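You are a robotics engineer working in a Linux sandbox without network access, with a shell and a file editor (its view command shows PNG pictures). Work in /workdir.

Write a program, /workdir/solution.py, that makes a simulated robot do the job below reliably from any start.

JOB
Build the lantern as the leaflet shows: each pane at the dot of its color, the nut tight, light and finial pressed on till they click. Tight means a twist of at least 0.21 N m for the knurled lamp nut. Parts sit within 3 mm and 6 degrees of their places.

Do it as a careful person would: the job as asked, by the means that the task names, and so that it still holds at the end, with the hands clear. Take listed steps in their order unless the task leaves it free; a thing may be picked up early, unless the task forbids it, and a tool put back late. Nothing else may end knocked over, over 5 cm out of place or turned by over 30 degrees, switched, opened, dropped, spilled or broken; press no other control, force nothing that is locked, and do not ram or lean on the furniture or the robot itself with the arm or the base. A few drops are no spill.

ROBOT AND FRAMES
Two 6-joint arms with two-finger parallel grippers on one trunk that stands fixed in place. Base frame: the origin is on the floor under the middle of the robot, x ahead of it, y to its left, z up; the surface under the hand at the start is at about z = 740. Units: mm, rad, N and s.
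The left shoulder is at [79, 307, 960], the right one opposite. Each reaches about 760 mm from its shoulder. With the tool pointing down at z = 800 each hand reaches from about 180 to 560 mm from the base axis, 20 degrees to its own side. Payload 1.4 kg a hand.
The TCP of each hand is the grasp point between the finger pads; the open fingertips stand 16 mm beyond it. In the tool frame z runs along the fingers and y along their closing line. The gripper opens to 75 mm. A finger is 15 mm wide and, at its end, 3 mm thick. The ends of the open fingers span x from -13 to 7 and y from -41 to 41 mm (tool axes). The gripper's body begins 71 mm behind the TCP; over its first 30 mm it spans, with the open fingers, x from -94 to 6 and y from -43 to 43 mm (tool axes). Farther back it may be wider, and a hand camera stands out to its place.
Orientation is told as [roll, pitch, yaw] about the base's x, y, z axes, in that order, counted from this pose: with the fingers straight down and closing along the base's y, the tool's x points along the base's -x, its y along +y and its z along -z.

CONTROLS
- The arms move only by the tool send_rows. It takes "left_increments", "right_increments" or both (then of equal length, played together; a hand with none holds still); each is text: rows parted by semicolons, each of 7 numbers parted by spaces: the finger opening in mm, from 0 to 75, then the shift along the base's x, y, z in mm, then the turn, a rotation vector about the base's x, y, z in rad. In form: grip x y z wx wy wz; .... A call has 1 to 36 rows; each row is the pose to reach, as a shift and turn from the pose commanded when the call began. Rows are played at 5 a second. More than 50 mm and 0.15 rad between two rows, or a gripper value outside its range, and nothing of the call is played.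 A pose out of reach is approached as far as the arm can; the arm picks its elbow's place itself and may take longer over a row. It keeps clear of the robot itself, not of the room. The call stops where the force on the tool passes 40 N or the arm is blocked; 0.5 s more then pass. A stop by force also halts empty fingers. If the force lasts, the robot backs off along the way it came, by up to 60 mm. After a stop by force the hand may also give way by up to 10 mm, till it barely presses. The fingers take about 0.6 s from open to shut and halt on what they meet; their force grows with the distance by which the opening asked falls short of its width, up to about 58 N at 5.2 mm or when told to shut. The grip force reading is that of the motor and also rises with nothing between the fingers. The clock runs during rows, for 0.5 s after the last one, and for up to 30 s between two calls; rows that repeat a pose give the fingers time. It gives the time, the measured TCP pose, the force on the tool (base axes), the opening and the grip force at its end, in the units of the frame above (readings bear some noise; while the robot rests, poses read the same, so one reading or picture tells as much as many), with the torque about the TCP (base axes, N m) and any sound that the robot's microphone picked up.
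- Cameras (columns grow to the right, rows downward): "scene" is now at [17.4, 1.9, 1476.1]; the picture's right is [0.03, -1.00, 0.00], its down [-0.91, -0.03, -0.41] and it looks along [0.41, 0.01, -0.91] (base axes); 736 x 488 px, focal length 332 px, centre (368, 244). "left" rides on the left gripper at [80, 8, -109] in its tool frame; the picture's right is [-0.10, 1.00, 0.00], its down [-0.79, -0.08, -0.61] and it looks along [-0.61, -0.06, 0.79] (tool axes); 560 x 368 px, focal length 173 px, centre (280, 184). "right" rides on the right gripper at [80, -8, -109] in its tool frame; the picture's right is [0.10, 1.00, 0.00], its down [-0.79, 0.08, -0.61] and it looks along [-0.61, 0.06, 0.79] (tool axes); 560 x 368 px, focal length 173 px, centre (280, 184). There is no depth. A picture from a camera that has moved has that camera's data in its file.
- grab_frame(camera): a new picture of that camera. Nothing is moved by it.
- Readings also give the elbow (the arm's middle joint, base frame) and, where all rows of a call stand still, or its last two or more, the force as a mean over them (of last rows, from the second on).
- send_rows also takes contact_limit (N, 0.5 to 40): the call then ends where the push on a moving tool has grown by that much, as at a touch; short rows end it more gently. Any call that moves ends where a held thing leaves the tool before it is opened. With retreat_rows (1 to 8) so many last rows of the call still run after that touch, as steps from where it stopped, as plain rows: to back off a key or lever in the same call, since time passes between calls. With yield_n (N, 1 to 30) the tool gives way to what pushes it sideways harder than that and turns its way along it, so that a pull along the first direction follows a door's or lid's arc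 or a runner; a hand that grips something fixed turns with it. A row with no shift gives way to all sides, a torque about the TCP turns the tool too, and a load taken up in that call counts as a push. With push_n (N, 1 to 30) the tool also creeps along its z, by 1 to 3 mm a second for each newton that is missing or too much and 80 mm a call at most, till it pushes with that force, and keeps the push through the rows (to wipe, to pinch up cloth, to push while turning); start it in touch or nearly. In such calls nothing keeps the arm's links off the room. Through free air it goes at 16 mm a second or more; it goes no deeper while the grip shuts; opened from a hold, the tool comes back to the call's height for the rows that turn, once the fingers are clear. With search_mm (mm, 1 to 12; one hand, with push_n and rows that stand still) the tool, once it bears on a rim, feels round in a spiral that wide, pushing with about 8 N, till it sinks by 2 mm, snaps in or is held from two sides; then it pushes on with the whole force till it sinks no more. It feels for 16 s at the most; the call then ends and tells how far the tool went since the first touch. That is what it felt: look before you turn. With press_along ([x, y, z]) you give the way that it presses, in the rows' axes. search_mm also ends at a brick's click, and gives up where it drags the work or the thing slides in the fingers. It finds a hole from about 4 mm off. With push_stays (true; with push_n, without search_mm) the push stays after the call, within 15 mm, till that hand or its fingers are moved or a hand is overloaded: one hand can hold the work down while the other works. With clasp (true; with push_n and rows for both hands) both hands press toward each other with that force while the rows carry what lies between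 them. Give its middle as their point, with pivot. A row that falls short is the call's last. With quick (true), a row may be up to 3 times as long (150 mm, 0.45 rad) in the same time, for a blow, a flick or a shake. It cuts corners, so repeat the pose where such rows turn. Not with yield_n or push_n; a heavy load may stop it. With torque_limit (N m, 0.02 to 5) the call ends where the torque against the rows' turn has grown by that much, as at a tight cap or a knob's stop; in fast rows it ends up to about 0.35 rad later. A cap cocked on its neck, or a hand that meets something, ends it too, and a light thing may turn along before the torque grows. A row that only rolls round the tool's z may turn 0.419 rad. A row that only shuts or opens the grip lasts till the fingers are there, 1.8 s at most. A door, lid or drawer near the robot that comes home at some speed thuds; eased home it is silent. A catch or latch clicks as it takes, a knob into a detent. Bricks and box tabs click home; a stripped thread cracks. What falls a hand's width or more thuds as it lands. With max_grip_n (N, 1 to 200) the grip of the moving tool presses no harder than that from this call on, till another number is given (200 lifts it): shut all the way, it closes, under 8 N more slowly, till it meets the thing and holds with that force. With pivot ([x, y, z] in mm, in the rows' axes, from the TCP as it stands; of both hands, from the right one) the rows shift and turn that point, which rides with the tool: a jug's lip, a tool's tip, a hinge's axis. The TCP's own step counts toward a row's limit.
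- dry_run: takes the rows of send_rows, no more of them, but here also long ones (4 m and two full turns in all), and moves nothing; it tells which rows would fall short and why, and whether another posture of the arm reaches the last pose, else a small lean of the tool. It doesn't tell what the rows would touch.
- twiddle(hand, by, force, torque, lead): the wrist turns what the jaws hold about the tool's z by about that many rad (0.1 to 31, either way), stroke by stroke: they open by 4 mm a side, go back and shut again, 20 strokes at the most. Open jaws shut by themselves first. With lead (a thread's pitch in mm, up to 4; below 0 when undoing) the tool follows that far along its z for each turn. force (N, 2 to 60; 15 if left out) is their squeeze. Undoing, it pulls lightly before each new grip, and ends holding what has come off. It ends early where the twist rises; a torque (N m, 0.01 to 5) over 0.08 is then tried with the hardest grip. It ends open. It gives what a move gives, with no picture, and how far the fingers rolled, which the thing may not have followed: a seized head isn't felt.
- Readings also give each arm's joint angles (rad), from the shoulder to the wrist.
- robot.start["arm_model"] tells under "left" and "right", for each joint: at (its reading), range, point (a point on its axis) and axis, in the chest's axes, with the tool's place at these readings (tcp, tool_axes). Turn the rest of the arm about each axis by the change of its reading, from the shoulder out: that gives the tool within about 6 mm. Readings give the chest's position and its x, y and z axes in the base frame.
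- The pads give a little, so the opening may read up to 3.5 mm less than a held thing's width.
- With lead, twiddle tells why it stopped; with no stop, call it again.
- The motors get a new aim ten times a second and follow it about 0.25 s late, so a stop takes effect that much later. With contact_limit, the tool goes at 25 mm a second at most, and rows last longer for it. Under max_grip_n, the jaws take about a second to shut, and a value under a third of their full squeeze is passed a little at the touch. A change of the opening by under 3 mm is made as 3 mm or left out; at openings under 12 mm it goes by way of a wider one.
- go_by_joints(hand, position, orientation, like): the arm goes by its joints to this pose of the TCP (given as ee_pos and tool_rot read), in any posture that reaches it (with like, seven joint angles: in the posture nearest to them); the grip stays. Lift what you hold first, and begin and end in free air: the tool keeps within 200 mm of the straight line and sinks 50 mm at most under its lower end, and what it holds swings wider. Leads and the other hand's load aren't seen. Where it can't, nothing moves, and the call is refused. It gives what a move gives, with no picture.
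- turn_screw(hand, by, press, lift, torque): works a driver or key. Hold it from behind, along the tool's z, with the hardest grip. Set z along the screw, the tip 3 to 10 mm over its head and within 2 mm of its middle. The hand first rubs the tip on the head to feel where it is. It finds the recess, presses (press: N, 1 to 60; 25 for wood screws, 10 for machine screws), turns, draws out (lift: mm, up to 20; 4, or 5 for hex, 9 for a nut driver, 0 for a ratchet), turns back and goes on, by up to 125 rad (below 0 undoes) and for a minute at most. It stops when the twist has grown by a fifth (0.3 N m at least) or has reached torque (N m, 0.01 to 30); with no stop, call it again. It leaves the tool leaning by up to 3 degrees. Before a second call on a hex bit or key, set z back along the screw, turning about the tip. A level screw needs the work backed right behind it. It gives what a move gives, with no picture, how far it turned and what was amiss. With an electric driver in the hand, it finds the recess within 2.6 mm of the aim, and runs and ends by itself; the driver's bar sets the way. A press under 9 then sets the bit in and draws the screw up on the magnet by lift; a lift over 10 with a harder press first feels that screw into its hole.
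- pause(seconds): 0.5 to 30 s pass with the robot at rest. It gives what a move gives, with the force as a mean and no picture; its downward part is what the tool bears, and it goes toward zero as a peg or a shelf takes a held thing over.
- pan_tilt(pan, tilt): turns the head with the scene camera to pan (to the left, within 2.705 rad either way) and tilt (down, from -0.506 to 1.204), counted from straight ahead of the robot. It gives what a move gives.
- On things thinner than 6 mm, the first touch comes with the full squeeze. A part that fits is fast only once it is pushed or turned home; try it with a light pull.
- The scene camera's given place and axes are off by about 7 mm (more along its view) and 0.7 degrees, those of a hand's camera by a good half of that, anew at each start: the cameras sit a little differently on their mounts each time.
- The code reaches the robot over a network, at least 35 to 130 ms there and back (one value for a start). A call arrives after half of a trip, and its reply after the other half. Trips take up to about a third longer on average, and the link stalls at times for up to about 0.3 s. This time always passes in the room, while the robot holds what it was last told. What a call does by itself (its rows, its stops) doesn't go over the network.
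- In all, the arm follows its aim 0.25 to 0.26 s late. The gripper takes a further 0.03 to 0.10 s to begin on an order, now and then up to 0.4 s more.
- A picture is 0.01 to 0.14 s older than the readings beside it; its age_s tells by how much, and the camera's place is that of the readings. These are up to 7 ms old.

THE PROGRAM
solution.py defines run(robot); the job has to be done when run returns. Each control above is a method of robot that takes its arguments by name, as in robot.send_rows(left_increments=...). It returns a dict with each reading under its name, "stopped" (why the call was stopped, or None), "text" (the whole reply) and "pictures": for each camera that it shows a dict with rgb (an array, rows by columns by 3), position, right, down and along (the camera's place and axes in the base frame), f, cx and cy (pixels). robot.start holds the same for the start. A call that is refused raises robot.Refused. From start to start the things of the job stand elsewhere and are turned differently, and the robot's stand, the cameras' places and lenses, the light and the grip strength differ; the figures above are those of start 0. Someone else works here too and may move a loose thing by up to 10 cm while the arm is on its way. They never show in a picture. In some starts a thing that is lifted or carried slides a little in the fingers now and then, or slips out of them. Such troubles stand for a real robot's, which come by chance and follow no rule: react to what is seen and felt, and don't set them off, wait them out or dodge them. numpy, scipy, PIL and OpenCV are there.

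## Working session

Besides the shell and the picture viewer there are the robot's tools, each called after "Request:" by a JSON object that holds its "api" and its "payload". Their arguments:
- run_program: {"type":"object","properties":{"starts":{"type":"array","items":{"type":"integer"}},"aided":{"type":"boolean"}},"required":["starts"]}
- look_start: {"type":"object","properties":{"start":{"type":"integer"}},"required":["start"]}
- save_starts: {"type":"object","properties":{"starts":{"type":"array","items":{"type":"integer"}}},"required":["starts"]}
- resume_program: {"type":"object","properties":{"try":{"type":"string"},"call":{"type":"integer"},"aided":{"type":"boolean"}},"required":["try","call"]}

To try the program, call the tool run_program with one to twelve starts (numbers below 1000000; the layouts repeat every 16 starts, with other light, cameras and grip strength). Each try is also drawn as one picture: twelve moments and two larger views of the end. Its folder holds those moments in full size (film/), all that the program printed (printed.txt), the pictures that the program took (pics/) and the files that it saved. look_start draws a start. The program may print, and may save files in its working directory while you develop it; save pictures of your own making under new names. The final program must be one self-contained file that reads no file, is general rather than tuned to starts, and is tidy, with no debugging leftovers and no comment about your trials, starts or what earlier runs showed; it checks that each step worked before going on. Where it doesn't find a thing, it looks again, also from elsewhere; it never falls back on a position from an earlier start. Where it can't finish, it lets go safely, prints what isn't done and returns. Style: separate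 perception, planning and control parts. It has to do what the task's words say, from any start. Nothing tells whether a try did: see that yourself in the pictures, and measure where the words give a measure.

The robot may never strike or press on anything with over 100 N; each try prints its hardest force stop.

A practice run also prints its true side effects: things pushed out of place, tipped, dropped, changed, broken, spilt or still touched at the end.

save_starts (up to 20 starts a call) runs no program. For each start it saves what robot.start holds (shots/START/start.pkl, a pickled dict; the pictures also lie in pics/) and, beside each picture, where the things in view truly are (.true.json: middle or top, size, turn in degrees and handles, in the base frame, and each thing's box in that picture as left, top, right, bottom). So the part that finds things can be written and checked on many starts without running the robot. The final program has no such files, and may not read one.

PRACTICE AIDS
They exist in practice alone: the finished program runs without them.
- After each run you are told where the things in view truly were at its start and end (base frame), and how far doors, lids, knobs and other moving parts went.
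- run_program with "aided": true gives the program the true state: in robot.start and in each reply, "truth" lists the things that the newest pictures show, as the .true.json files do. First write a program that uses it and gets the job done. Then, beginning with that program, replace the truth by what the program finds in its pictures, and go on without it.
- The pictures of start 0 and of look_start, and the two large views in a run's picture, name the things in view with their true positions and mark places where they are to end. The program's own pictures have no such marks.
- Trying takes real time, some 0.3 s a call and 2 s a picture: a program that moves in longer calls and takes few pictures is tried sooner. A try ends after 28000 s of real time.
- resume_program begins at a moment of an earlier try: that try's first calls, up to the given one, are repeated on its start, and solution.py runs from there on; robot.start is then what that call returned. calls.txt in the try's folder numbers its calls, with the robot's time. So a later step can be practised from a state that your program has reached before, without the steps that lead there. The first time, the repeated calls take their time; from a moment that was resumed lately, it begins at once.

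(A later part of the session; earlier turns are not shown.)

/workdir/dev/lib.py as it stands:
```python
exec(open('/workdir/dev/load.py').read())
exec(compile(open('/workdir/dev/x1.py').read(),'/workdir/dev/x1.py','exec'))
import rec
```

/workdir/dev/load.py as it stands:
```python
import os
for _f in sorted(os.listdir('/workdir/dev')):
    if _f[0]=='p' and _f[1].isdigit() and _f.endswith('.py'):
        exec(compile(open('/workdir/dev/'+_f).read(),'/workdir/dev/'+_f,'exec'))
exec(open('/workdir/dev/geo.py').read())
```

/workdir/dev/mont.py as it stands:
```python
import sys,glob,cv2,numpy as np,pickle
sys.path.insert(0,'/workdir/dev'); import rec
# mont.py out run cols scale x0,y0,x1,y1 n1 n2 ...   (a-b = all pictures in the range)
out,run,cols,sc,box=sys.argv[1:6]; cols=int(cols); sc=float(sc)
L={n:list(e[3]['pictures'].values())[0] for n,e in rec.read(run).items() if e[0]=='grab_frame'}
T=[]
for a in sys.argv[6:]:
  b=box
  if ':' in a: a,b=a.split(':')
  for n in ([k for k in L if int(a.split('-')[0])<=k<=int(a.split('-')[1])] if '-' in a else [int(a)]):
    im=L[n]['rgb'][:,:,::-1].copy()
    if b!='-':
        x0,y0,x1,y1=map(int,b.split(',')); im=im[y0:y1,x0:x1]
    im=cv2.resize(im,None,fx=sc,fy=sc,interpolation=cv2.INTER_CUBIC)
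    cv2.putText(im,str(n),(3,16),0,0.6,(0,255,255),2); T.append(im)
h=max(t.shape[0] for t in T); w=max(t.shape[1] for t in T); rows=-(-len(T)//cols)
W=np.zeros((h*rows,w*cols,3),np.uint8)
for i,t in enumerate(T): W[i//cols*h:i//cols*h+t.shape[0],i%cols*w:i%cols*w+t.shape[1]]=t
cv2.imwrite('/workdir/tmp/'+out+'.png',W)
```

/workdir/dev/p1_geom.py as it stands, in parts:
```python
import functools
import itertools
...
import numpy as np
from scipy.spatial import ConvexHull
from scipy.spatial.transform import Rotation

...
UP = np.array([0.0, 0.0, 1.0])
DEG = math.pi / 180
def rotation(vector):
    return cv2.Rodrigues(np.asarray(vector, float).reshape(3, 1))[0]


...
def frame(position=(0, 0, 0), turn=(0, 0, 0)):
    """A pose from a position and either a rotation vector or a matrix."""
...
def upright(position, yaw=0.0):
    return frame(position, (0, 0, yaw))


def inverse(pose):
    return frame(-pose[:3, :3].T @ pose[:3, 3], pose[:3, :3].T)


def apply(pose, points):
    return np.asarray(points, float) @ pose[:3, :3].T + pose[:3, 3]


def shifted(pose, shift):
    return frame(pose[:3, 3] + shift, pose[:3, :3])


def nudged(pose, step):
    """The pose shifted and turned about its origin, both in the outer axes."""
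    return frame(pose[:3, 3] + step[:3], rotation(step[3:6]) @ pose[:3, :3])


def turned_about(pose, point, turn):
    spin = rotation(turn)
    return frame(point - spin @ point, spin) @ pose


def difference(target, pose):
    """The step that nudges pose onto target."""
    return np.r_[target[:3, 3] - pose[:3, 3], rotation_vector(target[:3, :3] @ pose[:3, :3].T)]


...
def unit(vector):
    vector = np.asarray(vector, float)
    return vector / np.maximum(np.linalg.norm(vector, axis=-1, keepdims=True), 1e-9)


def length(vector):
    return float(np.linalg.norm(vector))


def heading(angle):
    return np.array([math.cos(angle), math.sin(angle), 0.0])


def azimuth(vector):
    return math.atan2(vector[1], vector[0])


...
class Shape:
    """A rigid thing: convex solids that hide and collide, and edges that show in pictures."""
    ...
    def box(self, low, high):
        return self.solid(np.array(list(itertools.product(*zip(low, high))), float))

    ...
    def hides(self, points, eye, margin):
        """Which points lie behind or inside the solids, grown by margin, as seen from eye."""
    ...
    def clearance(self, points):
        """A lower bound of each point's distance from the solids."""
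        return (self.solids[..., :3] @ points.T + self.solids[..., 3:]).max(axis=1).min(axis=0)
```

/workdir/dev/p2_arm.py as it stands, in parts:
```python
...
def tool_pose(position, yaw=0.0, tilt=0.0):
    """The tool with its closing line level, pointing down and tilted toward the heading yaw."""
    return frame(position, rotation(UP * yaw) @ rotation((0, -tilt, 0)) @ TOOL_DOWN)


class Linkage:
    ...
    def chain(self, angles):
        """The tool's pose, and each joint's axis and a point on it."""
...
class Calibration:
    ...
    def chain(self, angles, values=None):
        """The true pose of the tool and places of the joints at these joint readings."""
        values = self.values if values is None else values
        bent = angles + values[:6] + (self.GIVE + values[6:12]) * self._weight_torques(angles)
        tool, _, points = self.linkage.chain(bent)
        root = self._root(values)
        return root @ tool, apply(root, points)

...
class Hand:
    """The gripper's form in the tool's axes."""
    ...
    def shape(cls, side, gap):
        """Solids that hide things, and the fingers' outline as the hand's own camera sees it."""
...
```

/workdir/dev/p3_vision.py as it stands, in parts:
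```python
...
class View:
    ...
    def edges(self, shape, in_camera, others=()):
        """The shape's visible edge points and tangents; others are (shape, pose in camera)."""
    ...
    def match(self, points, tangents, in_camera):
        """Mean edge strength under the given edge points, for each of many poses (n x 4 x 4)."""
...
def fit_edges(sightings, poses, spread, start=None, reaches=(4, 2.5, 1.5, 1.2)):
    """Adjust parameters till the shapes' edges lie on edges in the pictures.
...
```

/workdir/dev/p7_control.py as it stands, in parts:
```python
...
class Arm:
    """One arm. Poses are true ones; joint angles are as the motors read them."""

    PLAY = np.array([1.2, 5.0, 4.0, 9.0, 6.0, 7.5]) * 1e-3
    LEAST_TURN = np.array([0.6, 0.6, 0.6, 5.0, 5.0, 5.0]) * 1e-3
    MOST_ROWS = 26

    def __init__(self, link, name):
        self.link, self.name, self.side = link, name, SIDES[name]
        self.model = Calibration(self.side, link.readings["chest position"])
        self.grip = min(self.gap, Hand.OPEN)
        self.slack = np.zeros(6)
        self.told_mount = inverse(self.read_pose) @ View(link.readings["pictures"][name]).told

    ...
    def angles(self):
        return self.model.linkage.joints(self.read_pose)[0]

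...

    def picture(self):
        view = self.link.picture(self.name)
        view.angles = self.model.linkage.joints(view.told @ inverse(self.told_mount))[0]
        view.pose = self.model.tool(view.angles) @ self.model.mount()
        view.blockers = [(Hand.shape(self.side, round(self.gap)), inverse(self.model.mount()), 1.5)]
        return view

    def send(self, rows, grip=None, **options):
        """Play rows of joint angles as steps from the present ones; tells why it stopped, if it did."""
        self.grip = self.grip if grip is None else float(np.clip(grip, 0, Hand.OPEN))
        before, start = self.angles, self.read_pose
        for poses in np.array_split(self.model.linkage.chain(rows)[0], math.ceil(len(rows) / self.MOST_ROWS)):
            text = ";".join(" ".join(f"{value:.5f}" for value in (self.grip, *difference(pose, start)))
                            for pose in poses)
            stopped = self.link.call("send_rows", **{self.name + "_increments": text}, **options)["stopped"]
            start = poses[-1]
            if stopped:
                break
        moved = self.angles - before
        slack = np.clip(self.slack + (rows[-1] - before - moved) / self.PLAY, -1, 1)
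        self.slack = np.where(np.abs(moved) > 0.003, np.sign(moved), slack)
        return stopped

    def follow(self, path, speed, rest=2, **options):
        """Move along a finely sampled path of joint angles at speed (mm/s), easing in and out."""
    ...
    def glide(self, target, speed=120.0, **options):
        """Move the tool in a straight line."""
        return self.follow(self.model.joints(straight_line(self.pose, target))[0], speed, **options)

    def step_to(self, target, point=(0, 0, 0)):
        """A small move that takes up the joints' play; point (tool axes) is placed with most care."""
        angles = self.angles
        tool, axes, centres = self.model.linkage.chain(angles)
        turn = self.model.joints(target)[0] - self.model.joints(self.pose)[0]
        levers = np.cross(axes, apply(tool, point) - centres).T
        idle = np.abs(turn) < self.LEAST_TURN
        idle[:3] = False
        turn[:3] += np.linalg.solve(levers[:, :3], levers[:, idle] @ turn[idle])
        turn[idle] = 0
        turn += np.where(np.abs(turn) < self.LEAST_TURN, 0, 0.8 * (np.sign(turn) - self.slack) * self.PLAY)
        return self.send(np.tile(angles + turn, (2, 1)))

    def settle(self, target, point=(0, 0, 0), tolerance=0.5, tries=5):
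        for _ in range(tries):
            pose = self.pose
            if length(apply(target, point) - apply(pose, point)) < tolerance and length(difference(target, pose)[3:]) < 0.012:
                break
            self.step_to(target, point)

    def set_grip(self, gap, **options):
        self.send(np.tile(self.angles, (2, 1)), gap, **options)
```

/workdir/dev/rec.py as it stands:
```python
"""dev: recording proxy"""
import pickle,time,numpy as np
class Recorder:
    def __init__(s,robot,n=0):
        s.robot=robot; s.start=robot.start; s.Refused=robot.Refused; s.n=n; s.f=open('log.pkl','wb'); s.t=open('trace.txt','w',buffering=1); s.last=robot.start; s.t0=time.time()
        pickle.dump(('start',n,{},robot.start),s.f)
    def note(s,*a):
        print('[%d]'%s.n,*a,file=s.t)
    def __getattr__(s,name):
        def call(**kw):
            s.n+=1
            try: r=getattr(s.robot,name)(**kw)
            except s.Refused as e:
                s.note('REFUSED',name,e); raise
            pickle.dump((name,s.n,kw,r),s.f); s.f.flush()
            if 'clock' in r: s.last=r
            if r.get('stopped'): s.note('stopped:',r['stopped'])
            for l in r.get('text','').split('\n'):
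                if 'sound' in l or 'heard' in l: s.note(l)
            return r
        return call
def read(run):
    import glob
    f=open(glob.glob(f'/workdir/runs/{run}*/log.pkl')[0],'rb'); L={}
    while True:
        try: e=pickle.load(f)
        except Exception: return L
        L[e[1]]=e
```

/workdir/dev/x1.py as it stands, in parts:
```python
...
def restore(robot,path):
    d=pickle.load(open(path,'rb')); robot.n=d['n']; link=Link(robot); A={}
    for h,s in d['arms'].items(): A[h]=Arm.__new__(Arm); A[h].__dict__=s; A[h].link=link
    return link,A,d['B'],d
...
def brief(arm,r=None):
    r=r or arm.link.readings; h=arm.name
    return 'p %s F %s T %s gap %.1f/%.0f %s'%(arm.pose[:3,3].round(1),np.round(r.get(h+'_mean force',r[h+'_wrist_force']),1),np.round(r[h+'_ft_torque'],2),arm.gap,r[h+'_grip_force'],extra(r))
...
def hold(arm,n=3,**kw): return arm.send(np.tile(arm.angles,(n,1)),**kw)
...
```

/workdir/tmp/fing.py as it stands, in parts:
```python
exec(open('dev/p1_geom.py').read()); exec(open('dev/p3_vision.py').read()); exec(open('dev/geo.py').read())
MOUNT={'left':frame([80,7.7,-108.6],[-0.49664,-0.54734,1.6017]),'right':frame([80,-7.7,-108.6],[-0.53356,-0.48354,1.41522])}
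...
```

View /workdir/tmp/a.png

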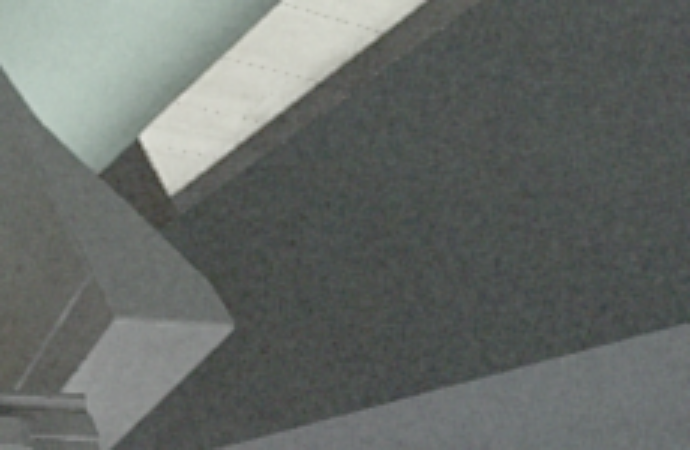

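```bash
cd /workdir/dev; python3 - <<'E'
s=open('p1_geom.py').read()
s=s.replace('''from scipy.spatial import ConvexHull
''','''from scipy.sparse.csgraph import dijkstra
from scipy.spatial import ConvexHull
''')
s=s.rstrip('\n')+'''

    @functools.cached_property
    def bounds(self):
        return self.corners.min(axis=0), self.corners.max(axis=0)

    @functools.cached_property
    def middle(self):
        return np.mean(self.bounds, axis=0)

    @functools.cached_property
    def balls(self):
        """Balls (x, y, z, radius) that roughly fill the shape."""
        axes = [np.linspace(low + 2, high - 2, math.ceil((high - low) / 14) + 1) for low, high in zip(*self.bounds)]
        grid = np.unique(np.array(list(itertools.product(*axes))), axis=0)
        grid = grid[self.clearance(grid) < 3]
        return np.c_[grid, np.full(len(grid), 3.0)]
'''
open('p1_geom.py','w').write(s)
E
cat > p6_plan.py <<'E'


# =============================================================================
# Planning: what is where, free paths, grips and viewpoints.
# =============================================================================

class Thing:
    """A part or a fixture, and where it is believed to be."""

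    def __init__(self, kind, pose, name=None, shape=None):
        self.kind, self.pose, self.name = kind, pose, name or kind
        self.shape = shape or SHAPES[kind]

    @property
    def middle(self):
        return apply(self.pose, self.shape.middle)


class World:
    """Everything the arms have to keep clear of."""

    FAR = 40.0

    def __init__(self):
        stand = Shape().box((-200, -400, 600), (160, 400, 895))
        self.things = [Thing("stand", np.eye(4), shape=stand)]
        self.arms = []

    def standing(self, ignore=()):
        """The things that are not in a hand."""
        held = [arm.load for arm in self.arms]
        return [thing for thing in self.things if thing not in held and thing not in ignore]

    def of_kind(self, kind):
        return [thing for thing in self.things if thing.kind == kind]

    def other(self, arm):
        return next(candidate for candidate in self.arms if candidate is not arm)

    @staticmethod
    def arm_balls(arm, angles, gap, load=None):
        """Centres (poses x balls x 3) and radii of balls that fill the arm; load is (shape, pose in tool)."""
        tool, joints = arm.model.chain(np.atleast_2d(angles))
        balls = Hand.balls(round(gap))
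        if load:
            balls = np.vstack([balls, np.c_[apply(load[1], load[0].balls[:, :3]), load[0].balls[:, 3]]])
        hand = balls[:, :3] @ tool[:, :3, :3].transpose(0, 2, 1) + tool[:, None, :3, 3]
        links = [joints[:, 2] + share * (joints[:, 3] - joints[:, 2]) for share in (0.0, 0.25, 0.5, 0.75, 1.0)]
        return np.concatenate([hand, np.stack(links + [joints[:, 4]], axis=1)], axis=1), np.r_[balls[:, 3], [50] * 5, 45]

    def room(self, arm, angles, gap, load=None, ignore=(), others=None):
        """The least clearance of the arm at each set of joint angles.

        others are balls (centres, radii) that take the place of the other arm as it stands.
        """
        centres, radii = self.arm_balls(arm, angles, gap, load)
        gaps = np.minimum(centres[..., 2] - TABLE - radii, self.FAR)
        extent = (centres - radii[:, None]).min(axis=(0, 1)), (centres + radii[:, None]).max(axis=(0, 1))
        for thing in self.standing(ignore):
            corners = apply(thing.pose, thing.shape.corners)
            if np.any(corners.min(axis=0) > extent[1] + self.FAR) or np.any(corners.max(axis=0) < extent[0] - self.FAR):
                continue
            local = apply(inverse(thing.pose), centres)
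            low, high = thing.shape.bounds
            boxed = np.linalg.norm(np.maximum(np.maximum(low - local, local - high), 0), axis=-1)
            near = boxed - radii < gaps
            if near.any():
                distance = np.maximum(thing.shape.clearance(local[near]), np.where(boxed > 0, boxed, -1e6)[near])
                gaps[near] = np.minimum(gaps[near], distance - np.broadcast_to(radii, near.shape)[near])
        room = gaps.min(axis=1)
        if others is None:
            other = self.other(arm)
            others = self.arm_balls(other, other.angles, other.gap, other.carried)
        points, sizes = others[0].reshape(-1, 3), np.broadcast_to(others[1], others[0].shape[:-1]).ravel()
        near = np.all((points + sizes[:, None] > extent[0] - self.FAR) & (points - sizes[:, None] < extent[1] + self.FAR), axis=1)
        if near.any():
            points, sizes = points[near], sizes[near]
            room = np.minimum(room, [(cdist(pose, points) - sizes - radii[:, None]).min() for pose in centres])
        return room

    def hidden(self, points, eye, ignore=()):
        """Which points are hidden from eye by the things that stand about."""
        hidden = np.zeros(len(points), bool)
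        for thing in self.standing(ignore):
            back = inverse(thing.pose)
            hidden |= thing.shape.hides(apply(back, points), apply(back, eye), 0.0)
        return hidden


def column(pose, rise, spacing=15.0):
    """The pose and copies of it straight above, up to rise."""
    return np.array([shifted(pose, UP * z) for z in np.linspace(0, rise, math.ceil(rise / spacing) + 1)])


def plan_route(world, arm, goal, gap, wanted=18.0):
    """A finely sampled path of joint angles from where the arm is to the tool pose goal, or None."""
    rng = np.random.default_rng(0)
    root = arm.model.linkage.root
    vias = [tool_pose(root + heading(turn) * rng.uniform(180, 480) + UP * rng.uniform(0, 170),
                      turn + rng.uniform(-1, 1), rng.uniform(0, 1.1))
            for turn in arm.side * rng.uniform(-1.3, 1.1, 60)]
    nodes, margin = arm.model.joints(np.concatenate([[goal], column(arm.pose, 210, 35)[1:], column(goal, 210, 35)[1:], vias]))
    if margin[0] < 0:
        return None
    nodes = np.vstack([arm.angles, nodes[:1], nodes[1:][margin[1:] > 0.08]])
    room = world.room(arm, nodes, gap, arm.carried)
    keep = (room > np.minimum(wanted, room[:2].min())) | (np.arange(len(nodes)) < 2)
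    nodes, room = nodes[keep], room[keep]
    marks = np.c_[arm.model.tool(nodes)[:, :3, 3], 150 * nodes]
    cost = cdist(marks, marks) + 40
    legs = {}
    for _ in range(80):
        distance, previous = dijkstra(cost, indices=1, return_predecessors=True)
        if not np.isfinite(distance[0]):
            break
        stops = [0]
        while stops[-1] != 1:
            stops.append(previous[stops[-1]])
        for a, b in zip(stops, stops[1:]):
            if (a, b) not in legs:
                leg = np.linspace(nodes[a], nodes[b], math.ceil(cost[a, b] / 18) + 1)
                tips = arm.model.tool(leg)[:, :3, 3]
                needed = np.min([room[end] - 1.5 + 0.1 * np.linalg.norm((tips - marks[end, :3])[:, :2], axis=1)
                                 for end in (0, 1)], axis=0)
                if np.any(world.room(arm, leg, gap, arm.carried) < np.minimum(needed, wanted)):
                    cost[a, b] = cost[b, a] = np.inf
                    break
                legs[a, b] = leg
        else:
            return [legs[pair] for pair in zip(stops, stops[1:])]
    return None
E
sed -i 's/^from scipy.spatial.transform import Rotation/from scipy.spatial.distance import cdist\nfrom scipy.spatial.transform import Rotation/' p1_geom.py
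```

```text
(no output)
```

```bash
cd /workdir/dev; cat >> p4_parts.py <<'E'

# width and heights of the grip, the tilt the tool likes best, squeeze (N), turns that map the part on itself
Handling = collections.namedtuple("Handling", "width heights tilt squeeze turns")
HANDLING = {
    "light": Handling(48.8, (10.0,), 55, 40, 24),
    "tube": Handling(38.0, (48.0,), 50, 15, 24),
    "post": Handling(19.0, (68.0,), 35, 58, 3),
    "pane": Handling(4.0, (76.0,), 35, 58, 2),
    "roof": Handling(44.0, (17.5,), 30, 58, 24),
    "cap": Handling(40.0, (8.0,), 20, 40, 24),
    "nut": Handling(27.2, (9.5,), 20, 40, 24),
    "bead": Handling(24.0, (11.0,), 25, 40, 24),
    "finial": Handling(15.4, (8.0,), 80, 40, 24),
}
E
sed -i 's/^import functools/import collections\nimport functools/' p1_geom.py
cat >> p6_plan.py <<'E'


class Grip:
    """A way to hold a part: the tool's pose in the part's axes."""

    PINCH = np.array([0.0, 0.0, 10.0])

    def __init__(self, pose, width, cost=0.0):
        self.pose, self.width, self.cost = pose, width, cost
        self.opening = min(width + 22, Hand.OPEN)


@functools.lru_cache
def grips_of(kind):
    handling = HANDLING[kind]
    yaws = (30 * DEG, 90 * DEG) if kind == "post" else (0.0,)
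    grips = [Grip(tool_pose(UP * height, yaw, tilt * DEG) @ frame(-Grip.PINCH), handling.width, abs(tilt - handling.tilt) / 40)
             for height in handling.heights for yaw in yaws for tilt in range(-60, 125, 5)]
    return sorted(grips, key=lambda grip: grip.cost)


def best_reach(world, arm, thing, pose, grip, rise, turns=None):
    """The cheapest (cost, tool pose) to have the thing at pose in this grip and to go up by rise, or None."""
    turns = turns or HANDLING[thing.kind].turns
    tools = pose @ np.array([upright((0, 0, 0), k * 2 * math.pi / turns) for k in range(turns)]) @ grip.pose
    angles, margin = arm.model.joints(np.stack([tools, frame(UP * rise) @ tools]))
    margin = margin.min(axis=0)
    costs = 4 * np.maximum(0, 0.35 - margin) + 0.15 * (angles[0, :, 4:] ** 2).sum(axis=1)
    best = None
    for k in np.argsort(costs):
        if margin[k] > 0.08 and (best is None or costs[k] < best[0]):
            path = arm.model.joints(column(shifted(tools[k], UP * 4), rise - 4))[0]
            room = world.room(arm, path, grip.opening, ignore=[thing], others=World.NOBODY)
            cost = costs[k] + 0.1 * max(0, 14 - room[1:].min())
            if room.min() > 3.5 and (best is None or cost < best[0]):
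                best = cost, tools[k]
    return best


def viewpoints(world, arm, points, rays, distances, subjects=(), others=None, blockers=()):
    """Tool poses from which the hand's camera sees the points, best first.

    rays are the wanted (azimuth, depression, cost) of the line of sight; blockers are further
    (shape, pose) that may hide the points.
    """
    target, mount = points.mean(axis=0), arm.model.mount()
    tools, costs = [], []
    for (turn, down, cost), distance in itertools.product(rays, distances):
        eye = target - (heading(turn) * math.cos(down) - UP * math.sin(down)) * distance
        for aside, above in itertools.product((-0.7, -0.35, 0.0, 0.35, 0.7), (0.25, 0.5)):
            tool = tool_pose((0, 0, 0), turn + aside, 53 * DEG - down + above)
            tools.append(shifted(tool, eye - tool[:3, :3] @ mount[:3, 3]))
            costs.append(cost + distance / 100 + 0.3 * abs(aside))
    tools = np.array(tools)
    angles, margin = arm.model.joints(tools)
    costs = np.array(costs) + 4 * np.maximum(0, 0.25 - margin) + 0.2 * np.abs(angles - arm.angles).max(axis=1)
    for k in np.argsort(costs):
        if margin[k] > 0.08 and sees(world, arm, tools[k], points, subjects, blockers) \
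                and world.room(arm, angles[k], arm.gap, arm.carried, others=others)[0] > 22:
            yield tools[k]


def sees(world, arm, tool, points, subjects=(), blockers=(), share=0.8):
    """Whether the hand's camera, with the tool at this pose, has most of the points in view."""
    camera = tool @ arm.model.mount()
    local = apply(inverse(camera), points)
    hidden = np.any(np.abs(local[:, :2]) > local[:, 2:] * (1.3, 0.85), axis=1)
    for shape, pose in [(Hand.shape(arm.side, round(arm.gap)), tool), *blockers]:
        if hidden.mean() <= 1 - share:
            hidden |= shape.hides(apply(inverse(pose), points), apply(inverse(pose), camera[:3, 3]), 3.0)
    return hidden.mean() <= 1 - share and (hidden | world.hidden(points, camera[:3, 3], subjects)).mean() <= 1 - share
E
python3 - <<'E'
s=open('p6_plan.py').read()
s=s.replace('''    FAR = 40.0
''','''    FAR = 40.0
    NOBODY = np.zeros((0, 3)), np.zeros(0)
''')
open('p6_plan.py','w').write(s)
s=open('p7_control.py').read()
a=s.index('    def step_to'); b=s.index('    def set_grip')
s=s[:a]+'''    def settle(self, target, point=(0, 0, 0), tolerance=0.5, tries=5, **options):
        """Creep onto a near target; point (tool axes) is placed with most care."""
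        for _ in range(tries):
            angles, pose = self.angles, self.pose
            miss = apply(target, point) - apply(pose, point)
            if length(miss) < tolerance and length(difference(target, pose)[3:]) < 0.012:
                break
            tool, axes, centres = self.model.linkage.chain(angles)
            levers = np.cross(axes, apply(tool, point) - centres).T
            turn = self.model.joints(target)[0] - self.model.joints(pose)[0]
            turn[3:] *= np.abs(turn[3:]) > self.LEAST_TURN
            turn[:3] += np.linalg.solve(levers[:, :3], miss - levers @ turn)
            if self.send(np.tile(angles + turn, (3, 1)), **options):
                break

'''+s[b:]
s=s.replace('''    PLAY = np.array([1.2, 5.0, 4.0, 9.0, 6.0, 7.5]) * 1e-3
    LEAST_TURN = np.array([0.6, 0.6, 0.6, 5.0, 5.0, 5.0]) * 1e-3
''','''    LEAST_TURN = 0.007
''').replace('''        self.slack = np.zeros(6)
''','''        self.load, self.in_tool = None, None
''').replace('''        moved = self.angles - before
        slack = np.clip(self.slack + (rows[-1] - before - moved) / self.PLAY, -1, 1)
        self.slack = np.where(np.abs(moved) > 0.003, np.sign(moved), slack)
''','').replace("before, start = self.angles, self.read_pose","start = self.read_pose").replace('''    def picture(self):
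        view = self.link.picture(self.name)''','''    @property
    def carried(self):
        return (self.load.shape, self.in_tool) if self.load else None

    def picture(self):
        view = self.link.picture(self.name)''').replace('''        view.pose = self.model.tool(view.angles) @ self.model.mount()
''','''        view.tool = self.model.tool(view.angles)
        view.pose = view.tool @ self.model.mount()
''')
open('p7_control.py','w').write(s)
E
cat > p5_see.py <<'E'


# =============================================================================
# Perception, part 2: where things stand, and how a part lies in the hand.
# =============================================================================

def may_hide(view, thing, things):
    """(shape, pose) of those things that might stand between the camera and the thing."""
    eye, found = view.pose[:3, 3], []
    for other in things:
        lines = np.array([thing.middle, other.middle]) - eye
        distances = np.linalg.norm(lines, axis=1)
        sizes = np.array([length(each.shape.bounds[1] - each.shape.middle) for each in (thing, other)])
        apart = math.acos(np.clip(unit(lines[0]) @ unit(lines[1]), -1, 1))
        if other is not thing and apart < np.arcsin(np.minimum(sizes / distances, 1)).sum():
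            found.append((other.shape, other.pose))
    return found


def best_guess(view, shape, poses, others=()):
    """Of many like poses, the one whose edges show best in the view."""
    back = inverse(view.pose)
    points, tangents = view.edges(shape, back @ poses[len(poses) // 2], [(s, back @ p) for s, p in others])
    if len(points) < 8:
        return poses[len(poses) // 2]
    every = max(1, len(points) // 120)
    scores = [view.match(points[::every], tangents[::every], back @ part)
              for part in np.array_split(poses, len(poses) // 1000 + 1)]
    return poses[np.argmax(np.concatenate(scores))]


def poses_about(pose, radius, spacing, turns=((0, 0, 0),), axes=(0, 1)):
    """The pose shifted over a grid along two of the outer axes, at each of the given turns."""
    line = np.arange(-round(radius / spacing), round(radius / spacing) + 1) * spacing
    shifts = np.zeros((len(line) ** 2, 4, 4))
    shifts[:, list(axes), 3] = list(itertools.product(line, line))
    return np.concatenate([frame(pose[:3, 3], rotation(turn) @ pose[:3, :3]) + shifts for turn in turns])


def locate(views, thing, things, radius=6.0, turn=0.0, spread=(4, 4, 0.7, 0.003, 0.003, 0.1)):
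    """Look for a standing thing close to where it is believed to be; gives its pose and the fit."""
    sightings = [(view, thing.shape, may_hide(view, thing, things)) for view in views]
    turns = np.linspace(-turn, turn, 2 * math.ceil(turn / (5 * DEG)) + 1)[:, None] * UP
    spacing = max(0.8, length(thing.middle - views[0].pose[:3, 3]) / views[0].focal)
    guess = best_guess(views[0], thing.shape, poses_about(thing.pose, radius, spacing, turns), sightings[0][2])
    fit = fit_edges(sightings, lambda step: [inverse(view.pose) @ nudged(guess, step) for view in views],
                    spread, reaches=(2.5, 1.8, 1.3, 1.2))
    return nudged(guess, fit.values), fit


def fit_load(views, thing, in_tool, landmarks, things, spread=(1.5, 0.4, 1.5, 0.015, 0.04, 0.015)):
    """Fit a held thing and the landmarks about it in the holder's view (the first) and in others.

    Gives the thing's pose in the tool, the pose of that tool among the landmarks, and the fit.
    """
    tool_in_camera = inverse(views[0].pose) @ views[0].tool
    held = views[0].tool @ in_tool
    sightings = [(view, thing.shape, may_hide(view, Thing(thing.kind, held), things)) for view in views]
    sightings += [(view, mark.shape, may_hide(view, mark, things) + [(thing.shape, held)])
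                  for view in views for mark in landmarks]

    def cameras(values):
        return [nudged(view.pose, step) for view, step in zip(views, values[6:].reshape(-1, 6))]

    def grasp(values):
        return turned_about(shifted(in_tool, values[:3]), Grip.PINCH, values[3:6])

    def poses(values):
        backs = [inverse(camera) for camera in cameras(values)]
        pose = inverse(backs[0]) @ tool_in_camera @ grasp(values)
        return [back @ pose for back in backs] + [back @ mark.pose for back in backs for mark in landmarks]

    camera_spread = np.array([1.2, 1.2, 1.2, 0.005, 0.005, 0.005]) * (1.0 if landmarks else 0.01)
    fit = fit_edges(sightings, poses, np.r_[spread, np.tile(camera_spread, len(views))], reaches=(3, 2, 1.4, 1.2))
    return grasp(fit.values), cameras(fit.values)[0] @ tool_in_camera, fit
E
python3 - <<'E'
s=open('x1.py').read()
s=s.replace("A[h].__dict__=s; A[h].link=link","A[h].__dict__=s; A[h].link=link; s.setdefault('load',None); s.setdefault('in_tool',None)")
s+='''
def world0(A,B):
    W=World(); W.arms=list(A.values()); T=W.things
    T.append(Thing('base',B))
    for k,p in dict(light=(319.7,-183.5),cap=(234.3,-110.4),nut=(235.9,-189.3),bead=(396.2,-387),tube=(510.4,-386.2)).items(): T.append(Thing(k,upright((*p,739.5))))
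    T.append(Thing('roof',upright((253.2,249.7,739.5),-30.6*DEG)))
    d=unit([-0.9,0.43,0]); T.append(Thing('finial',frame((201.5,-337,748.3),np.column_stack([np.cross(UP,d),UP,d]))))
    R=upright((448.2,200.2,739.5),-75.9*DEG); T.append(Thing('post rack',R))
    for x in (-48,0,48):
        for y in (-24,24): T.append(Thing('post',R@upright((x,y,23.3),120*DEG)))
    R=upright((432.9,-228.2,739.5),12.2*DEG); T.append(Thing('pane rack',R))
    for k,c in enumerate('orange purple green red blue yellow'.split()): T.append(Thing('pane',R@upright((0,85-34*k,6)),c))
    return W
def go(W,arm,T,gap=None,speed=220):
    gap=arm.grip if gap is None else gap
    legs=plan_route(W,arm,T,arm.gap if arm.load else max(gap,arm.gap)); assert legs,'no route'
    return arm.follow(np.vstack(legs),speed,grip=gap)
'''
open('x1.py','w').write(s)
E
cat > /workdir/tmp/t1.py <<'E'
import sys; sys.path.insert(0,'/workdir/dev')
from lib import *
class FR: pass
r=FR(); L=rec.read('007'); r.start=[e[3] for n,e in L.items() if n<=46 and 'clock' in e[3]][-1]
link,A,B,_=restore(r,'/workdir/runs/007_start0/ck46.pkl'); W=world0(A,B)
for t in W.things:
    if t.kind in HANDLING:
        for h,a in A.items():
            t0=time.time(); ok=[]
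            for g in grips_of(t.kind):
                b=best_reach(W,a,t,t.pose,g,50)
                if b: ok.append((round(b[0]+g.cost,2),round(math.atan2(math.hypot(*g.pose[:2,2]),-g.pose[2,2])/DEG),b[1]))
            if ok:
                o=min(ok,key=lambda x:x[0]); t1=time.time(); legs=plan_route(W,a,shifted(o[2],UP*50),50)
                print(t.name,h,o[:2],len(ok),max(x[1] for x in ok),'%.2fs'%(t1-t0),legs and [len(l) for l in legs],'%.2fs'%(time.time()-t1))
E
python3 /workdir/tmp/t1.py
```

```text
light left (np.float64(0.14), 50) 10 50 0.32s [48, 11] 0.09s
light right (np.float64(0.36), 50) 20 50 0.54s [33] 0.02s
cap left (np.float64(0.0), 20) 8 20 0.60s [31, 23] 0.09s
cap right (np.float64(0.03), 20) 8 20 0.66s [34] 0.02s
nut left (np.float64(0.0), 20) 13 50 0.35s [31, 27] 0.08s
nut right (np.float64(0.08), 20) 20 50 0.35s [31] 0.02s
bead right (np.float64(0.0), 25) 20 50 0.27s [25] 0.02s
tube right (np.float64(0.0), 50) 26 65 0.21s [30] 0.02s
roof left (np.float64(0.34), 30) 22 55 0.25s [29] 0.02s
roof right (np.float64(0.13), 35) 6 55 0.23s [51, 8] 0.07s
post left (np.float64(0.42), 35) 30 80 0.15s [27, 6] 0.02s
post right (np.float64(1.2), 65) 5 80 0.07s [53, 6] 0.02s
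post left (np.float64(0.42), 35) 21 45 0.14s [28, 6] 0.02s
post left (np.float64(0.45), 35) 20 75 0.16s [29, 6] 0.02s
post right (np.float64(1.02), 55) 7 80 0.07s [32, 27] 0.04s
post left (np.float64(0.44), 35) 11 45 0.14s [30, 6] 0.02s
post left (np.float64(0.48), 35) 27 80 0.14s [32, 6] 0.02s
post right (np.float64(0.63), 40) 15 85 0.08s [47] 0.01s
post left (np.float64(0.46), 35) 12 45 0.12s [33, 6] 0.02s
orange left (np.float64(1.14), 55) 13 75 0.04s [49, 6] 0.02s
orange right (np.float64(0.1), 35) 17 75 0.04s [32] 0.01s
purple left (np.float64(2.25), 75) 3 75 0.03s [52] 0.01s
purple right (np.float64(0.09), 35) 16 70 0.04s [31] 0.01s
green right (np.float64(0.08), 35) 16 70 0.04s [29] 0.01s
red right (np.float64(0.08), 35) 16 70 0.04s [28] 0.01s
blue right (np.float64(0.08), 35) 16 70 0.04s [27] 0.01s
yellow right (np.float64(0.09), 35) 17 75 0.04s [26] 0.01s
```

```bash
cd /workdir; cat >> dev/x1.py <<'E'
def keep(robot,A,B,W,**kw):
    pickle.dump(dict(n=robot.n,B=B,things=[(t.kind,t.pose,t.name) for t in W.things[1:]],arms={h:{k:(v if k!='load' or v is None else W.things.index(v)) for k,v in a.__dict__.items() if k!='link'} for h,a in A.items()},**kw),open('ck%d.pkl'%robot.n,'wb')); robot.note('checkpoint')
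def back(robot,path):
    link,A,B,d=restore(robot,path); W=World(); W.arms=list(A.values()); W.things+=[Thing(*t) for t in d['things']]
    for a in A.values(): a.load=a.load and W.things[a.load]
    return link,A,B,W,d
E
cat > solution.py <<'E'
import sys; sys.path.insert(0,'/workdir/dev')
from lib import *
def run(robot):
    robot=rec.Recorder(robot); note=robot.note
    link,A,B,_=restore(robot,'/workdir/runs/007_start0/ck46.pkl'); L,R=A['left'],A['right']; W=world0(A,B)
    for t in (0,30,55,65,85):
        T=tool_pose((300,-275,740),90*DEG,t*DEG); b=Hand.balls(40); low=(apply(T,b[:,:3])[:,2]-b[:,3]).min(); T=shifted(T,UP*(740-low))
        if R.model.joints(T)[1]<0.05: note('skip',t); continue
        go(W,R,shifted(T,UP*35),40); R.glide(shifted(T,UP*15),60); s=R.glide(shifted(T,-UP*20),15,contact_limit=3); hold(R)
        P=R.pose; note('tilt',t,'model %.1f'%T[2,3],'true tilt %.1f'%(math.acos(-P[2,2])/DEG),brief(R)); R.glide(shifted(T,UP*35),60)
    for t,z in ((50,20),(40,40)):
        T=tool_pose(B[:3,3]+UP*z-heading(45*DEG)*35,45*DEG,t*DEG)
        go(W,R,T,50); R.settle(T); s=R.glide(shifted(T,heading(45*DEG)*55),15,contact_limit=3); hold(R); note('body',t,(R.pose[:3,3]-B[:3,3])@heading(45*DEG),brief(R)); R.picture(); R.glide(T,60)
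    for tool in viewpoints(W,L,R.pose[:3,3]+np.array([[0,0,0],[-40,-40,100],[-90,-90,20]]),[(-45*DEG,20*DEG,0)],[220]):
        go(W,L,tool); L.picture(); break
E
```

```text
(no output)
```

Request:
{"api": "resume_program", "payload": {"try": "007_start0", "call": 46}}

```text
start 0: the program ran to its end; ended at 155 s after 36 calls; force stops 0; side effects: none; picture: runs/011_start0/film.png
truly, at the start (base frame, mm): diffuser tube middle [516.0, -374.0, 770.0], turned 14.0 degrees; lantern post middle [415.0, 251.0, 807.0], turned -75.0 degrees; lantern post middle [427.0, 204.0, 807.0], turned -75.0 degrees; lantern post middle [439.0, 158.0, 807.0], turned -75.0 degrees; lantern post middle [461.0, 263.0, 807.0], turned -75.0 degrees; lantern post middle [473.0, 217.0, 807.0], turned -75.0 degrees; lantern post middle [486.0, 170.0, 807.0], turned -75.0 degrees; red resin pane middle [437.0, -234.0, 793.0], turned 12.0 degrees; orange resin pane middle [416.0, -134.0, 793.0], turned 12.0 degrees; yellow resin pane middle [452.0, -300.0, 793.0], turned 12.0 degrees; green resin pane middle [430.0, -200.0, 793.0], turned 12.0 degrees; blue resin pane middle [445.0, -267.0, 793.0], turned 12.0 degrees; purple resin pane middle [423.0, -167.0, 793.0], turned 12.0 degrees; lantern roof middle [257.0, 257.0, 751.0], turned -31.0 degrees; roof cap middle [239.0, -102.0, 745.0], turned -145.0 degrees; resin bead middle [402.0, -376.0, 749.0], turned -157.0 degrees
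truly, at the end (base frame, mm): diffuser tube middle [516.0, -374.0, 770.0], turned 14.0 degrees; lantern post middle [415.0, 251.0, 807.0], turned -75.0 degrees; lantern post middle [427.0, 204.0, 807.0], turned -75.0 degrees; lantern post middle [439.0, 158.0, 807.0], turned -75.0 degrees; lantern post middle [461.0, 263.0, 807.0], turned -75.0 degrees; lantern post middle [473.0, 217.0, 807.0], turned -75.0 degrees; lantern post middle [486.0, 170.0, 807.0], turned -75.0 degrees; red resin pane middle [437.0, -234.0, 793.0], turned 12.0 degrees; orange resin pane middle [416.0, -134.0, 793.0], turned 12.0 degrees; yellow resin pane middle [452.0, -300.0, 793.0], turned 12.0 degrees; green resin pane middle [430.0, -200.0, 793.0], turned 12.0 degrees; blue resin pane middle [445.0, -267.0, 793.0], turned 12.0 degrees; purple resin pane middle [423.0, -167.0, 793.0], turned 12.0 degrees; lantern roof middle [257.0, 257.0, 751.0], turned -31.0 degrees; roof cap middle [239.0, -102.0, 745.0], turned -145.0 degrees; lantern light middle [325.0, -174.0, 751.0], turned -74.0 degrees
```

```bash
cd /workdir; cut -c1-170 runs/011*/trace.txt; tail -5 runs/011*/printed.txt
```

```text
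[49] stopped: stopped in row 9 (right hand): the force on the tool changed by as much as was asked; the commanded pose now lies on the row's line, as far along as the too
[50] tilt 0 model 756.3 true tilt 0.5 p [ 299.6 -275.1  755.1] F [1.1 0.4 0. ] T [0.03 0.02 0.  ] gap 40.0/0 
[54] stopped: stopped in row 9 (right hand): the force on the tool changed by as much as was asked; the commanded pose now lies on the row's line, as far along as the too
[55] tilt 30 model 756.9 true tilt 30.2 p [ 299.2 -274.5  756.2] F [-2.  -0.8  2.2] T [-0.08  0.09 -0.05] gap 40.0/0 
[59] stopped: stopped in row 11 (right hand): the force on the tool changed by as much as was asked; the commanded pose now lies on the row's line, as far along as the to
[60] tilt 55 model 759.1 true tilt 55.2 p [ 299.5 -275.3  753.7] F [ 1.7 -1.1  3. ] T [-0.86 -0.07  0.03] gap 40.0/0 
[61] skip 65
[61] skip 85
[69] stopped: stopped in row 3 (right hand): the force on the tool changed by as much as was asked; the commanded pose now lies on the row's line, as far along as the too
[70] body 50 -33.38882986142528 p [337.  -21.5 782.5] F [ 0.5  0.3 -0.4] T [0.   0.01 0.11] gap 50.1/0 
[79] stopped: stopped in row 3 (right hand): the force on the tool changed by as much as was asked; the commanded pose now lies on the row's line, as far along as the too
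[80] body 40 -34.44877345391554 p [337.  -23.  802.6] F [-3.2 -2.5  1.2] T [ 0.55 -0.55  0.03] gap 50.1/0 
```

```bash
cd /workdir; cat >> dev/x1.py <<'E'
def tilt_of(g): return math.atan2(math.hypot(*g[:2,2]),-g[2,2])/DEG
def pick(W,arm,t,grip,tool,note,rise=50,lift=None):
    go(W,arm,shifted(tool,UP*rise),grip.opening)
    v=arm.picture(); P,f=locate([v],t,W.standing(),8,10*DEG if t.kind in('post','pane','roof') else 0)
    note('located',t.name,'%.2f'%f.support[0],f.counts,difference(P,t.pose).round(2))
    if HANDLING[t.kind].turns>6 and t.kind!='finial': tool=shifted(tool,P[:3,3]-t.pose[:3,3])
    else: tool=P@inverse(t.pose)@tool
    t.pose=P
    arm.glide(shifted(tool,UP*rise*.6),80); arm.glide(shifted(tool,UP*6),60); arm.settle(tool,Grip.PINCH,0.7,3)
    v=arm.picture(); P2,f=locate([v],t,W.standing(),2); note('again','%.2f'%f.support[0],f.counts,difference(P2,P).round(2),'miss',difference(tool,arm.pose)[:3].round(1)); t.pose=P2
    arm.set_grip(0,max_grip_n=HANDLING[t.kind].squeeze); note('shut',brief(arm))
    G=inverse(arm.pose)@t.pose; G[1,3]=0; arm.load=t; arm.in_tool=G
    arm.glide(shifted(arm.pose,UP*(lift or rise)),80)
    v=arm.picture(); G2,_,f=fit_load([v],t,G,[],W.standing()); note('in hand','%.2f'%f.support[0],f.counts,difference(G2,G).round(3),brief(arm)); arm.in_tool=G2
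def plan(W,A,t,goal,rise,arms=None,tilts=None):
    for g in grips_of(t.kind):
        if tilts and round(tilt_of(g.pose)) not in tilts: continue
        for a in arms or A.values():
            p=best_reach(W,a,t,t.pose,g,50); q=p and best_reach(W,a,t,goal,g,rise)
            if q: return a,g,p[1]
def observe(W,arm,tool,point,rise):
    o=W.other(arm); own=azimuth(point-(tool@arm.model.mount())[:3,3])
    rays=[(a,d*DEG,2*abs(math.cos(a-own))+abs(d-20)/30) for a in np.arange(0,360,20)*DEG for d in (10,22,35)]
    pts=point+np.array(list(itertools.product((-12,12),(-12,12),(0,14))))
    others=W.arm_balls(arm,arm.model.joints(column(tool,rise,40))[0],max(arm.gap,40),arm.carried)
    bl=[(Hand.shape(arm.side,round(arm.gap)),tool)]
    for T in viewpoints(W,o,pts,rays,(140,180,230),W.of_kind('base'),others,bl):
        if plan_route(W,o,T,o.gap): go(W,o,T); return T
def align(W,arm,goal,marks,note,n=3,point=(0,0,0),tol=0.4):
    o=W.other(arm)
    for k in range(n):
        vs=[arm.picture(),o.picture()]; vs[1].blockers.append((Hand.shape(arm.side,round(arm.gap)),inverse(vs[1].pose)@vs[0].tool,2.0))
        G1,T1,f1=fit_load(vs[:1],arm.load,arm.in_tool,marks,W.standing())
        G,T,f=fit_load(vs,arm.load,arm.in_tool,marks,W.standing())
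        e=apply(T@G,point)-apply(goal,point)
        note('align',np.round(f.support,2),f.counts,'err',e.round(2),(difference(T@G,goal)[3:]/DEG).round(1),'own-both',(apply(T1@G1,point)-apply(T@G,point)).round(2),'dG',(apply(G,point)-apply(arm.in_tool,point)).round(2),'drift',difference(T,vs[0].tool)[:3].round(2))
        arm.in_tool=G; target=vs[0].tool@inverse(T)@goal@inverse(G)
        if length(e[:2])<tol or k==n-1: break
        arm.settle(target,apply(G,point),0.35)
    return target
def release(W,arm,note,rise=50,by=14):
    t=arm.load; t.pose=arm.pose@arm.in_tool; arm.set_grip(min(75,arm.gap+by+3),max_grip_n=200); arm.load=None; arm.glide(shifted(arm.pose,UP*rise),80)
E
cat > solution.py <<'E'
import sys; sys.path.insert(0,'/workdir/dev')
from lib import *
def run(robot):
    robot=rec.Recorder(robot); note=robot.note
    link,A,B,_=restore(robot,'/workdir/runs/007_start0/ck46.pkl'); L,R=A['left'],A['right']; W=world0(A,B)
    for t,z in ((50,22),(40,42)):
        T=tool_pose(B[:3,3]+UP*z-heading(45*DEG)*30,45*DEG,t*DEG)
        go(W,R,shifted(T,UP*10),50); R.settle(T); s=R.glide(shifted(T,heading(45*DEG)*45),15,contact_limit=9); hold(R); note('body',t,(R.pose[:3,3]-B[:3,3])@heading(45*DEG),brief(R)); R.picture(); R.glide(T,60)
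    go(W,R,tool_pose((250,-300,1020),0,30*DEG))
    post=W.of_kind('post')[4]; a=-30*DEG; goal=B@upright(heading(a)*68,a)
    arm,g,tool=plan(W,A,post,goal,40,[L]); pick(W,L,post,g,tool,note,50,125)
    c,tool=best_reach(W,L,post,goal,Grip(inverse(L.in_tool),19),40); goal=tool@L.in_tool
    go(W,L,shifted(tool,UP*45)); note('obs',observe(W,L,shifted(tool,UP*22),goal[:3,3]+UP*2,40))
    L.glide(shifted(tool,UP*22),60)
    target=align(W,L,shifted(goal,UP*21),W.of_kind('base'),note,4,(0,0,-16))
    keep(robot,A,B,W,target=target,goal=goal)
    L.glide(shifted(target,-UP*21),15,contact_limit=6); note('down',(L.pose[:3,3]-target[:3,3]).round(1),brief(L)); L.picture(); R.picture()
E
```

```text
(no output)
```

Request:
{"api": "resume_program", "payload": {"try": "007_start0", "call": 46}}

```text
start 0: the program ran to its end; ended at 168 s after 55 calls; force stops 0; side effects: glow post2 is still touched; picture: runs/012_start0/film.png
truly, at the start (base frame, mm): diffuser tube middle [516.0, -374.0, 770.0], turned 14.0 degrees; lantern post middle [415.0, 251.0, 807.0], turned -75.0 degrees; lantern post middle [427.0, 204.0, 807.0], turned -75.0 degrees; lantern post middle [439.0, 158.0, 807.0], turned -75.0 degrees; lantern post middle [461.0, 263.0, 807.0], turned -75.0 degrees; lantern post middle [473.0, 217.0, 807.0], turned -75.0 degrees; lantern post middle [486.0, 170.0, 807.0], turned -75.0 degrees; red resin pane middle [437.0, -234.0, 793.0], turned 12.0 degrees; orange resin pane middle [416.0, -134.0, 793.0], turned 12.0 degrees; yellow resin pane middle [452.0, -300.0, 793.0], turned 12.0 degrees; green resin pane middle [430.0, -200.0, 793.0], turned 12.0 degrees; blue resin pane middle [445.0, -267.0, 793.0], turned 12.0 degrees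; purple resin pane middle [423.0, -167.0, 793.0], turned 12.0 degrees; lantern roof middle [257.0, 257.0, 751.0], turned -31.0 degrees; roof cap middle [239.0, -102.0, 745.0], turned -145.0 degrees; resin bead middle [402.0, -376.0, 749.0], turned -157.0 degrees
truly, at the end (base frame, mm): diffuser tube middle [516.0, -374.0, 770.0], turned 14.0 degrees; lantern post middle [415.0, 251.0, 807.0], turned -75.0 degrees; lantern post middle [427.0, 204.0, 807.0], turned -75.0 degrees; lantern post middle [426.0, -18.0, 826.0], turned 90.0 degrees; lantern post middle [474.0, 216.0, 807.0], turned -75.0 degrees; lantern post middle [486.0, 170.0, 807.0], turned -75.0 degrees; red resin pane middle [437.0, -234.0, 793.0], turned 12.0 degrees; orange resin pane middle [416.0, -134.0, 793.0], turned 12.0 degrees; yellow resin pane middle [452.0, -300.0, 793.0], turned 12.0 degrees; green resin pane middle [430.0, -200.0, 793.0], turned 12.0 degrees; blue resin pane middle [445.0, -267.0, 793.0], turned 12.0 degrees; purple resin pane middle [423.0, -167.0, 793.0], turned 12.0 degrees; lantern roof middle [257.0, 257.0, 751.0], turned -31.0 degrees; roof cap middle [239.0, -102.0, 745.0], turned -145.0 degrees; lantern light middle [325.0, -174.0, 751.0], turned -74.0 degrees; knurled lamp nut middle [241.0, -182.0, 745.0], turned -138.0 degrees
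```

```bash
cd /workdir; cut -c1-250 runs/012*/trace.txt; tail -5 runs/012*/printed.txt
```

```text
[53] stopped: stopped in row 8 (right hand): the force on the tool changed by as much as was asked; the commanded pose now lies on the row's line, as far along as the tool got
[54] body 50 -8.249539654071246 p [354.1  -3.  789.5] F [-5.2 -5.4  2.5] T [ 0.54 -0.54  0.02] gap 50.1/0 
[61] stopped: stopped in row 4 (right hand): the force on the tool changed by as much as was asked; the commanded pose now lies on the row's line, as far along as the tool got
[62] body 40 -31.24962106075355 p [338.3 -19.7 801.6] F [0.5 0.3 0.1] T [ 0.46 -0.36  0.05] gap 50.1/0 
[67] located post 0.70 [109] [-2.8   1.71 -0.06  0.    0.   -0.02]
[73] again 0.53 [148] [ 0.39  0.78 -0.19  0.    0.    0.04] miss [-0.5  0.3  0.4]
[74] shut p [432.5 142.8 838.5] F [-1.5  1.5  0.4] T [-0.12 -0.03  0.05] gap 18.2/58 
[76] in hand 0.59 [147] [ 0.387  0.431  0.063 -0.003  0.004  0.005] p [432.2 144.1 945.5] F [ 0.5 -0.1 -3. ] T [-0.07 -0.06  0.06] gap 18.2/58 left hand out of reach, approached as far as the arm can: row 9 (row 9: joint 4 at its end (1 is at the sho
[79] obs [[  0.054  -0.985  -0.163 527.608]
 [ -0.31   -0.172   0.935 -24.263]
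 [ -0.949   0.     -0.315 844.018]
 [  0.      0.      0.      1.   ]]
[82] align [0.46 0.16 0.85 0.42] [151, 95, 250, 219] err [1.72 1.64 1.38] [ 1.3 -1.  -0.3] own-both [0.63 0.87 0.09] dG [-0.58 -0.16  0.38] drift [ 0.7   1.51 -0.59]
[89] align [0.48 0.28 0.84 0.41] [152, 94, 250, 217] err [-0.82  0.22 -1.19] [ 0.6 -0.4 -0.1] own-both [-0.38 -0.68 -0.75] dG [ 0.76 -0.03 -0.99] drift [-0.9   0.35 -1.88]
[96] align [0.48 0.23 0.83 0.42] [154, 98, 250, 218] err [-0.33  0.86 -0.01] [ 0.5 -0.2  0.1] own-both [0.16 0.23 0.17] dG [0.02 0.06 0.11] drift [-0.25  0.28 -1.14]
[98] align [0.5  0.29 0.84 0.43] [154, 99, 250, 218] err [-0.27  0.86 -0.11] [ 0.9 -0.5  0.1] own-both [-0.16 -0.24 -0.34] dG [0.07 0.04 0.01] drift [-0.23  0.23 -1.19]
[98] checkpoint
[99] stopped: stopped in row 5 (left hand): the force on the tool changed by as much as was asked; the commanded pose now lies on the row's line, as far along as the tool got
[99] down [-2.3 -1.3 -3. ] p [424.6 -22.9 856.5] F [ 0.9 -0.1  1.1] T [-0.03  0.04  0.06] gap 18.2/58 stopped in row 5 (left hand): the force on the tool changed by as much as was asked; the commanded pose now lies on the row's line, as far along as 
```

```bash
cd /workdir; python3 dev/mont.py a 012 2 1.5 - 97 98 100 101
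```

```text
(no output)
```

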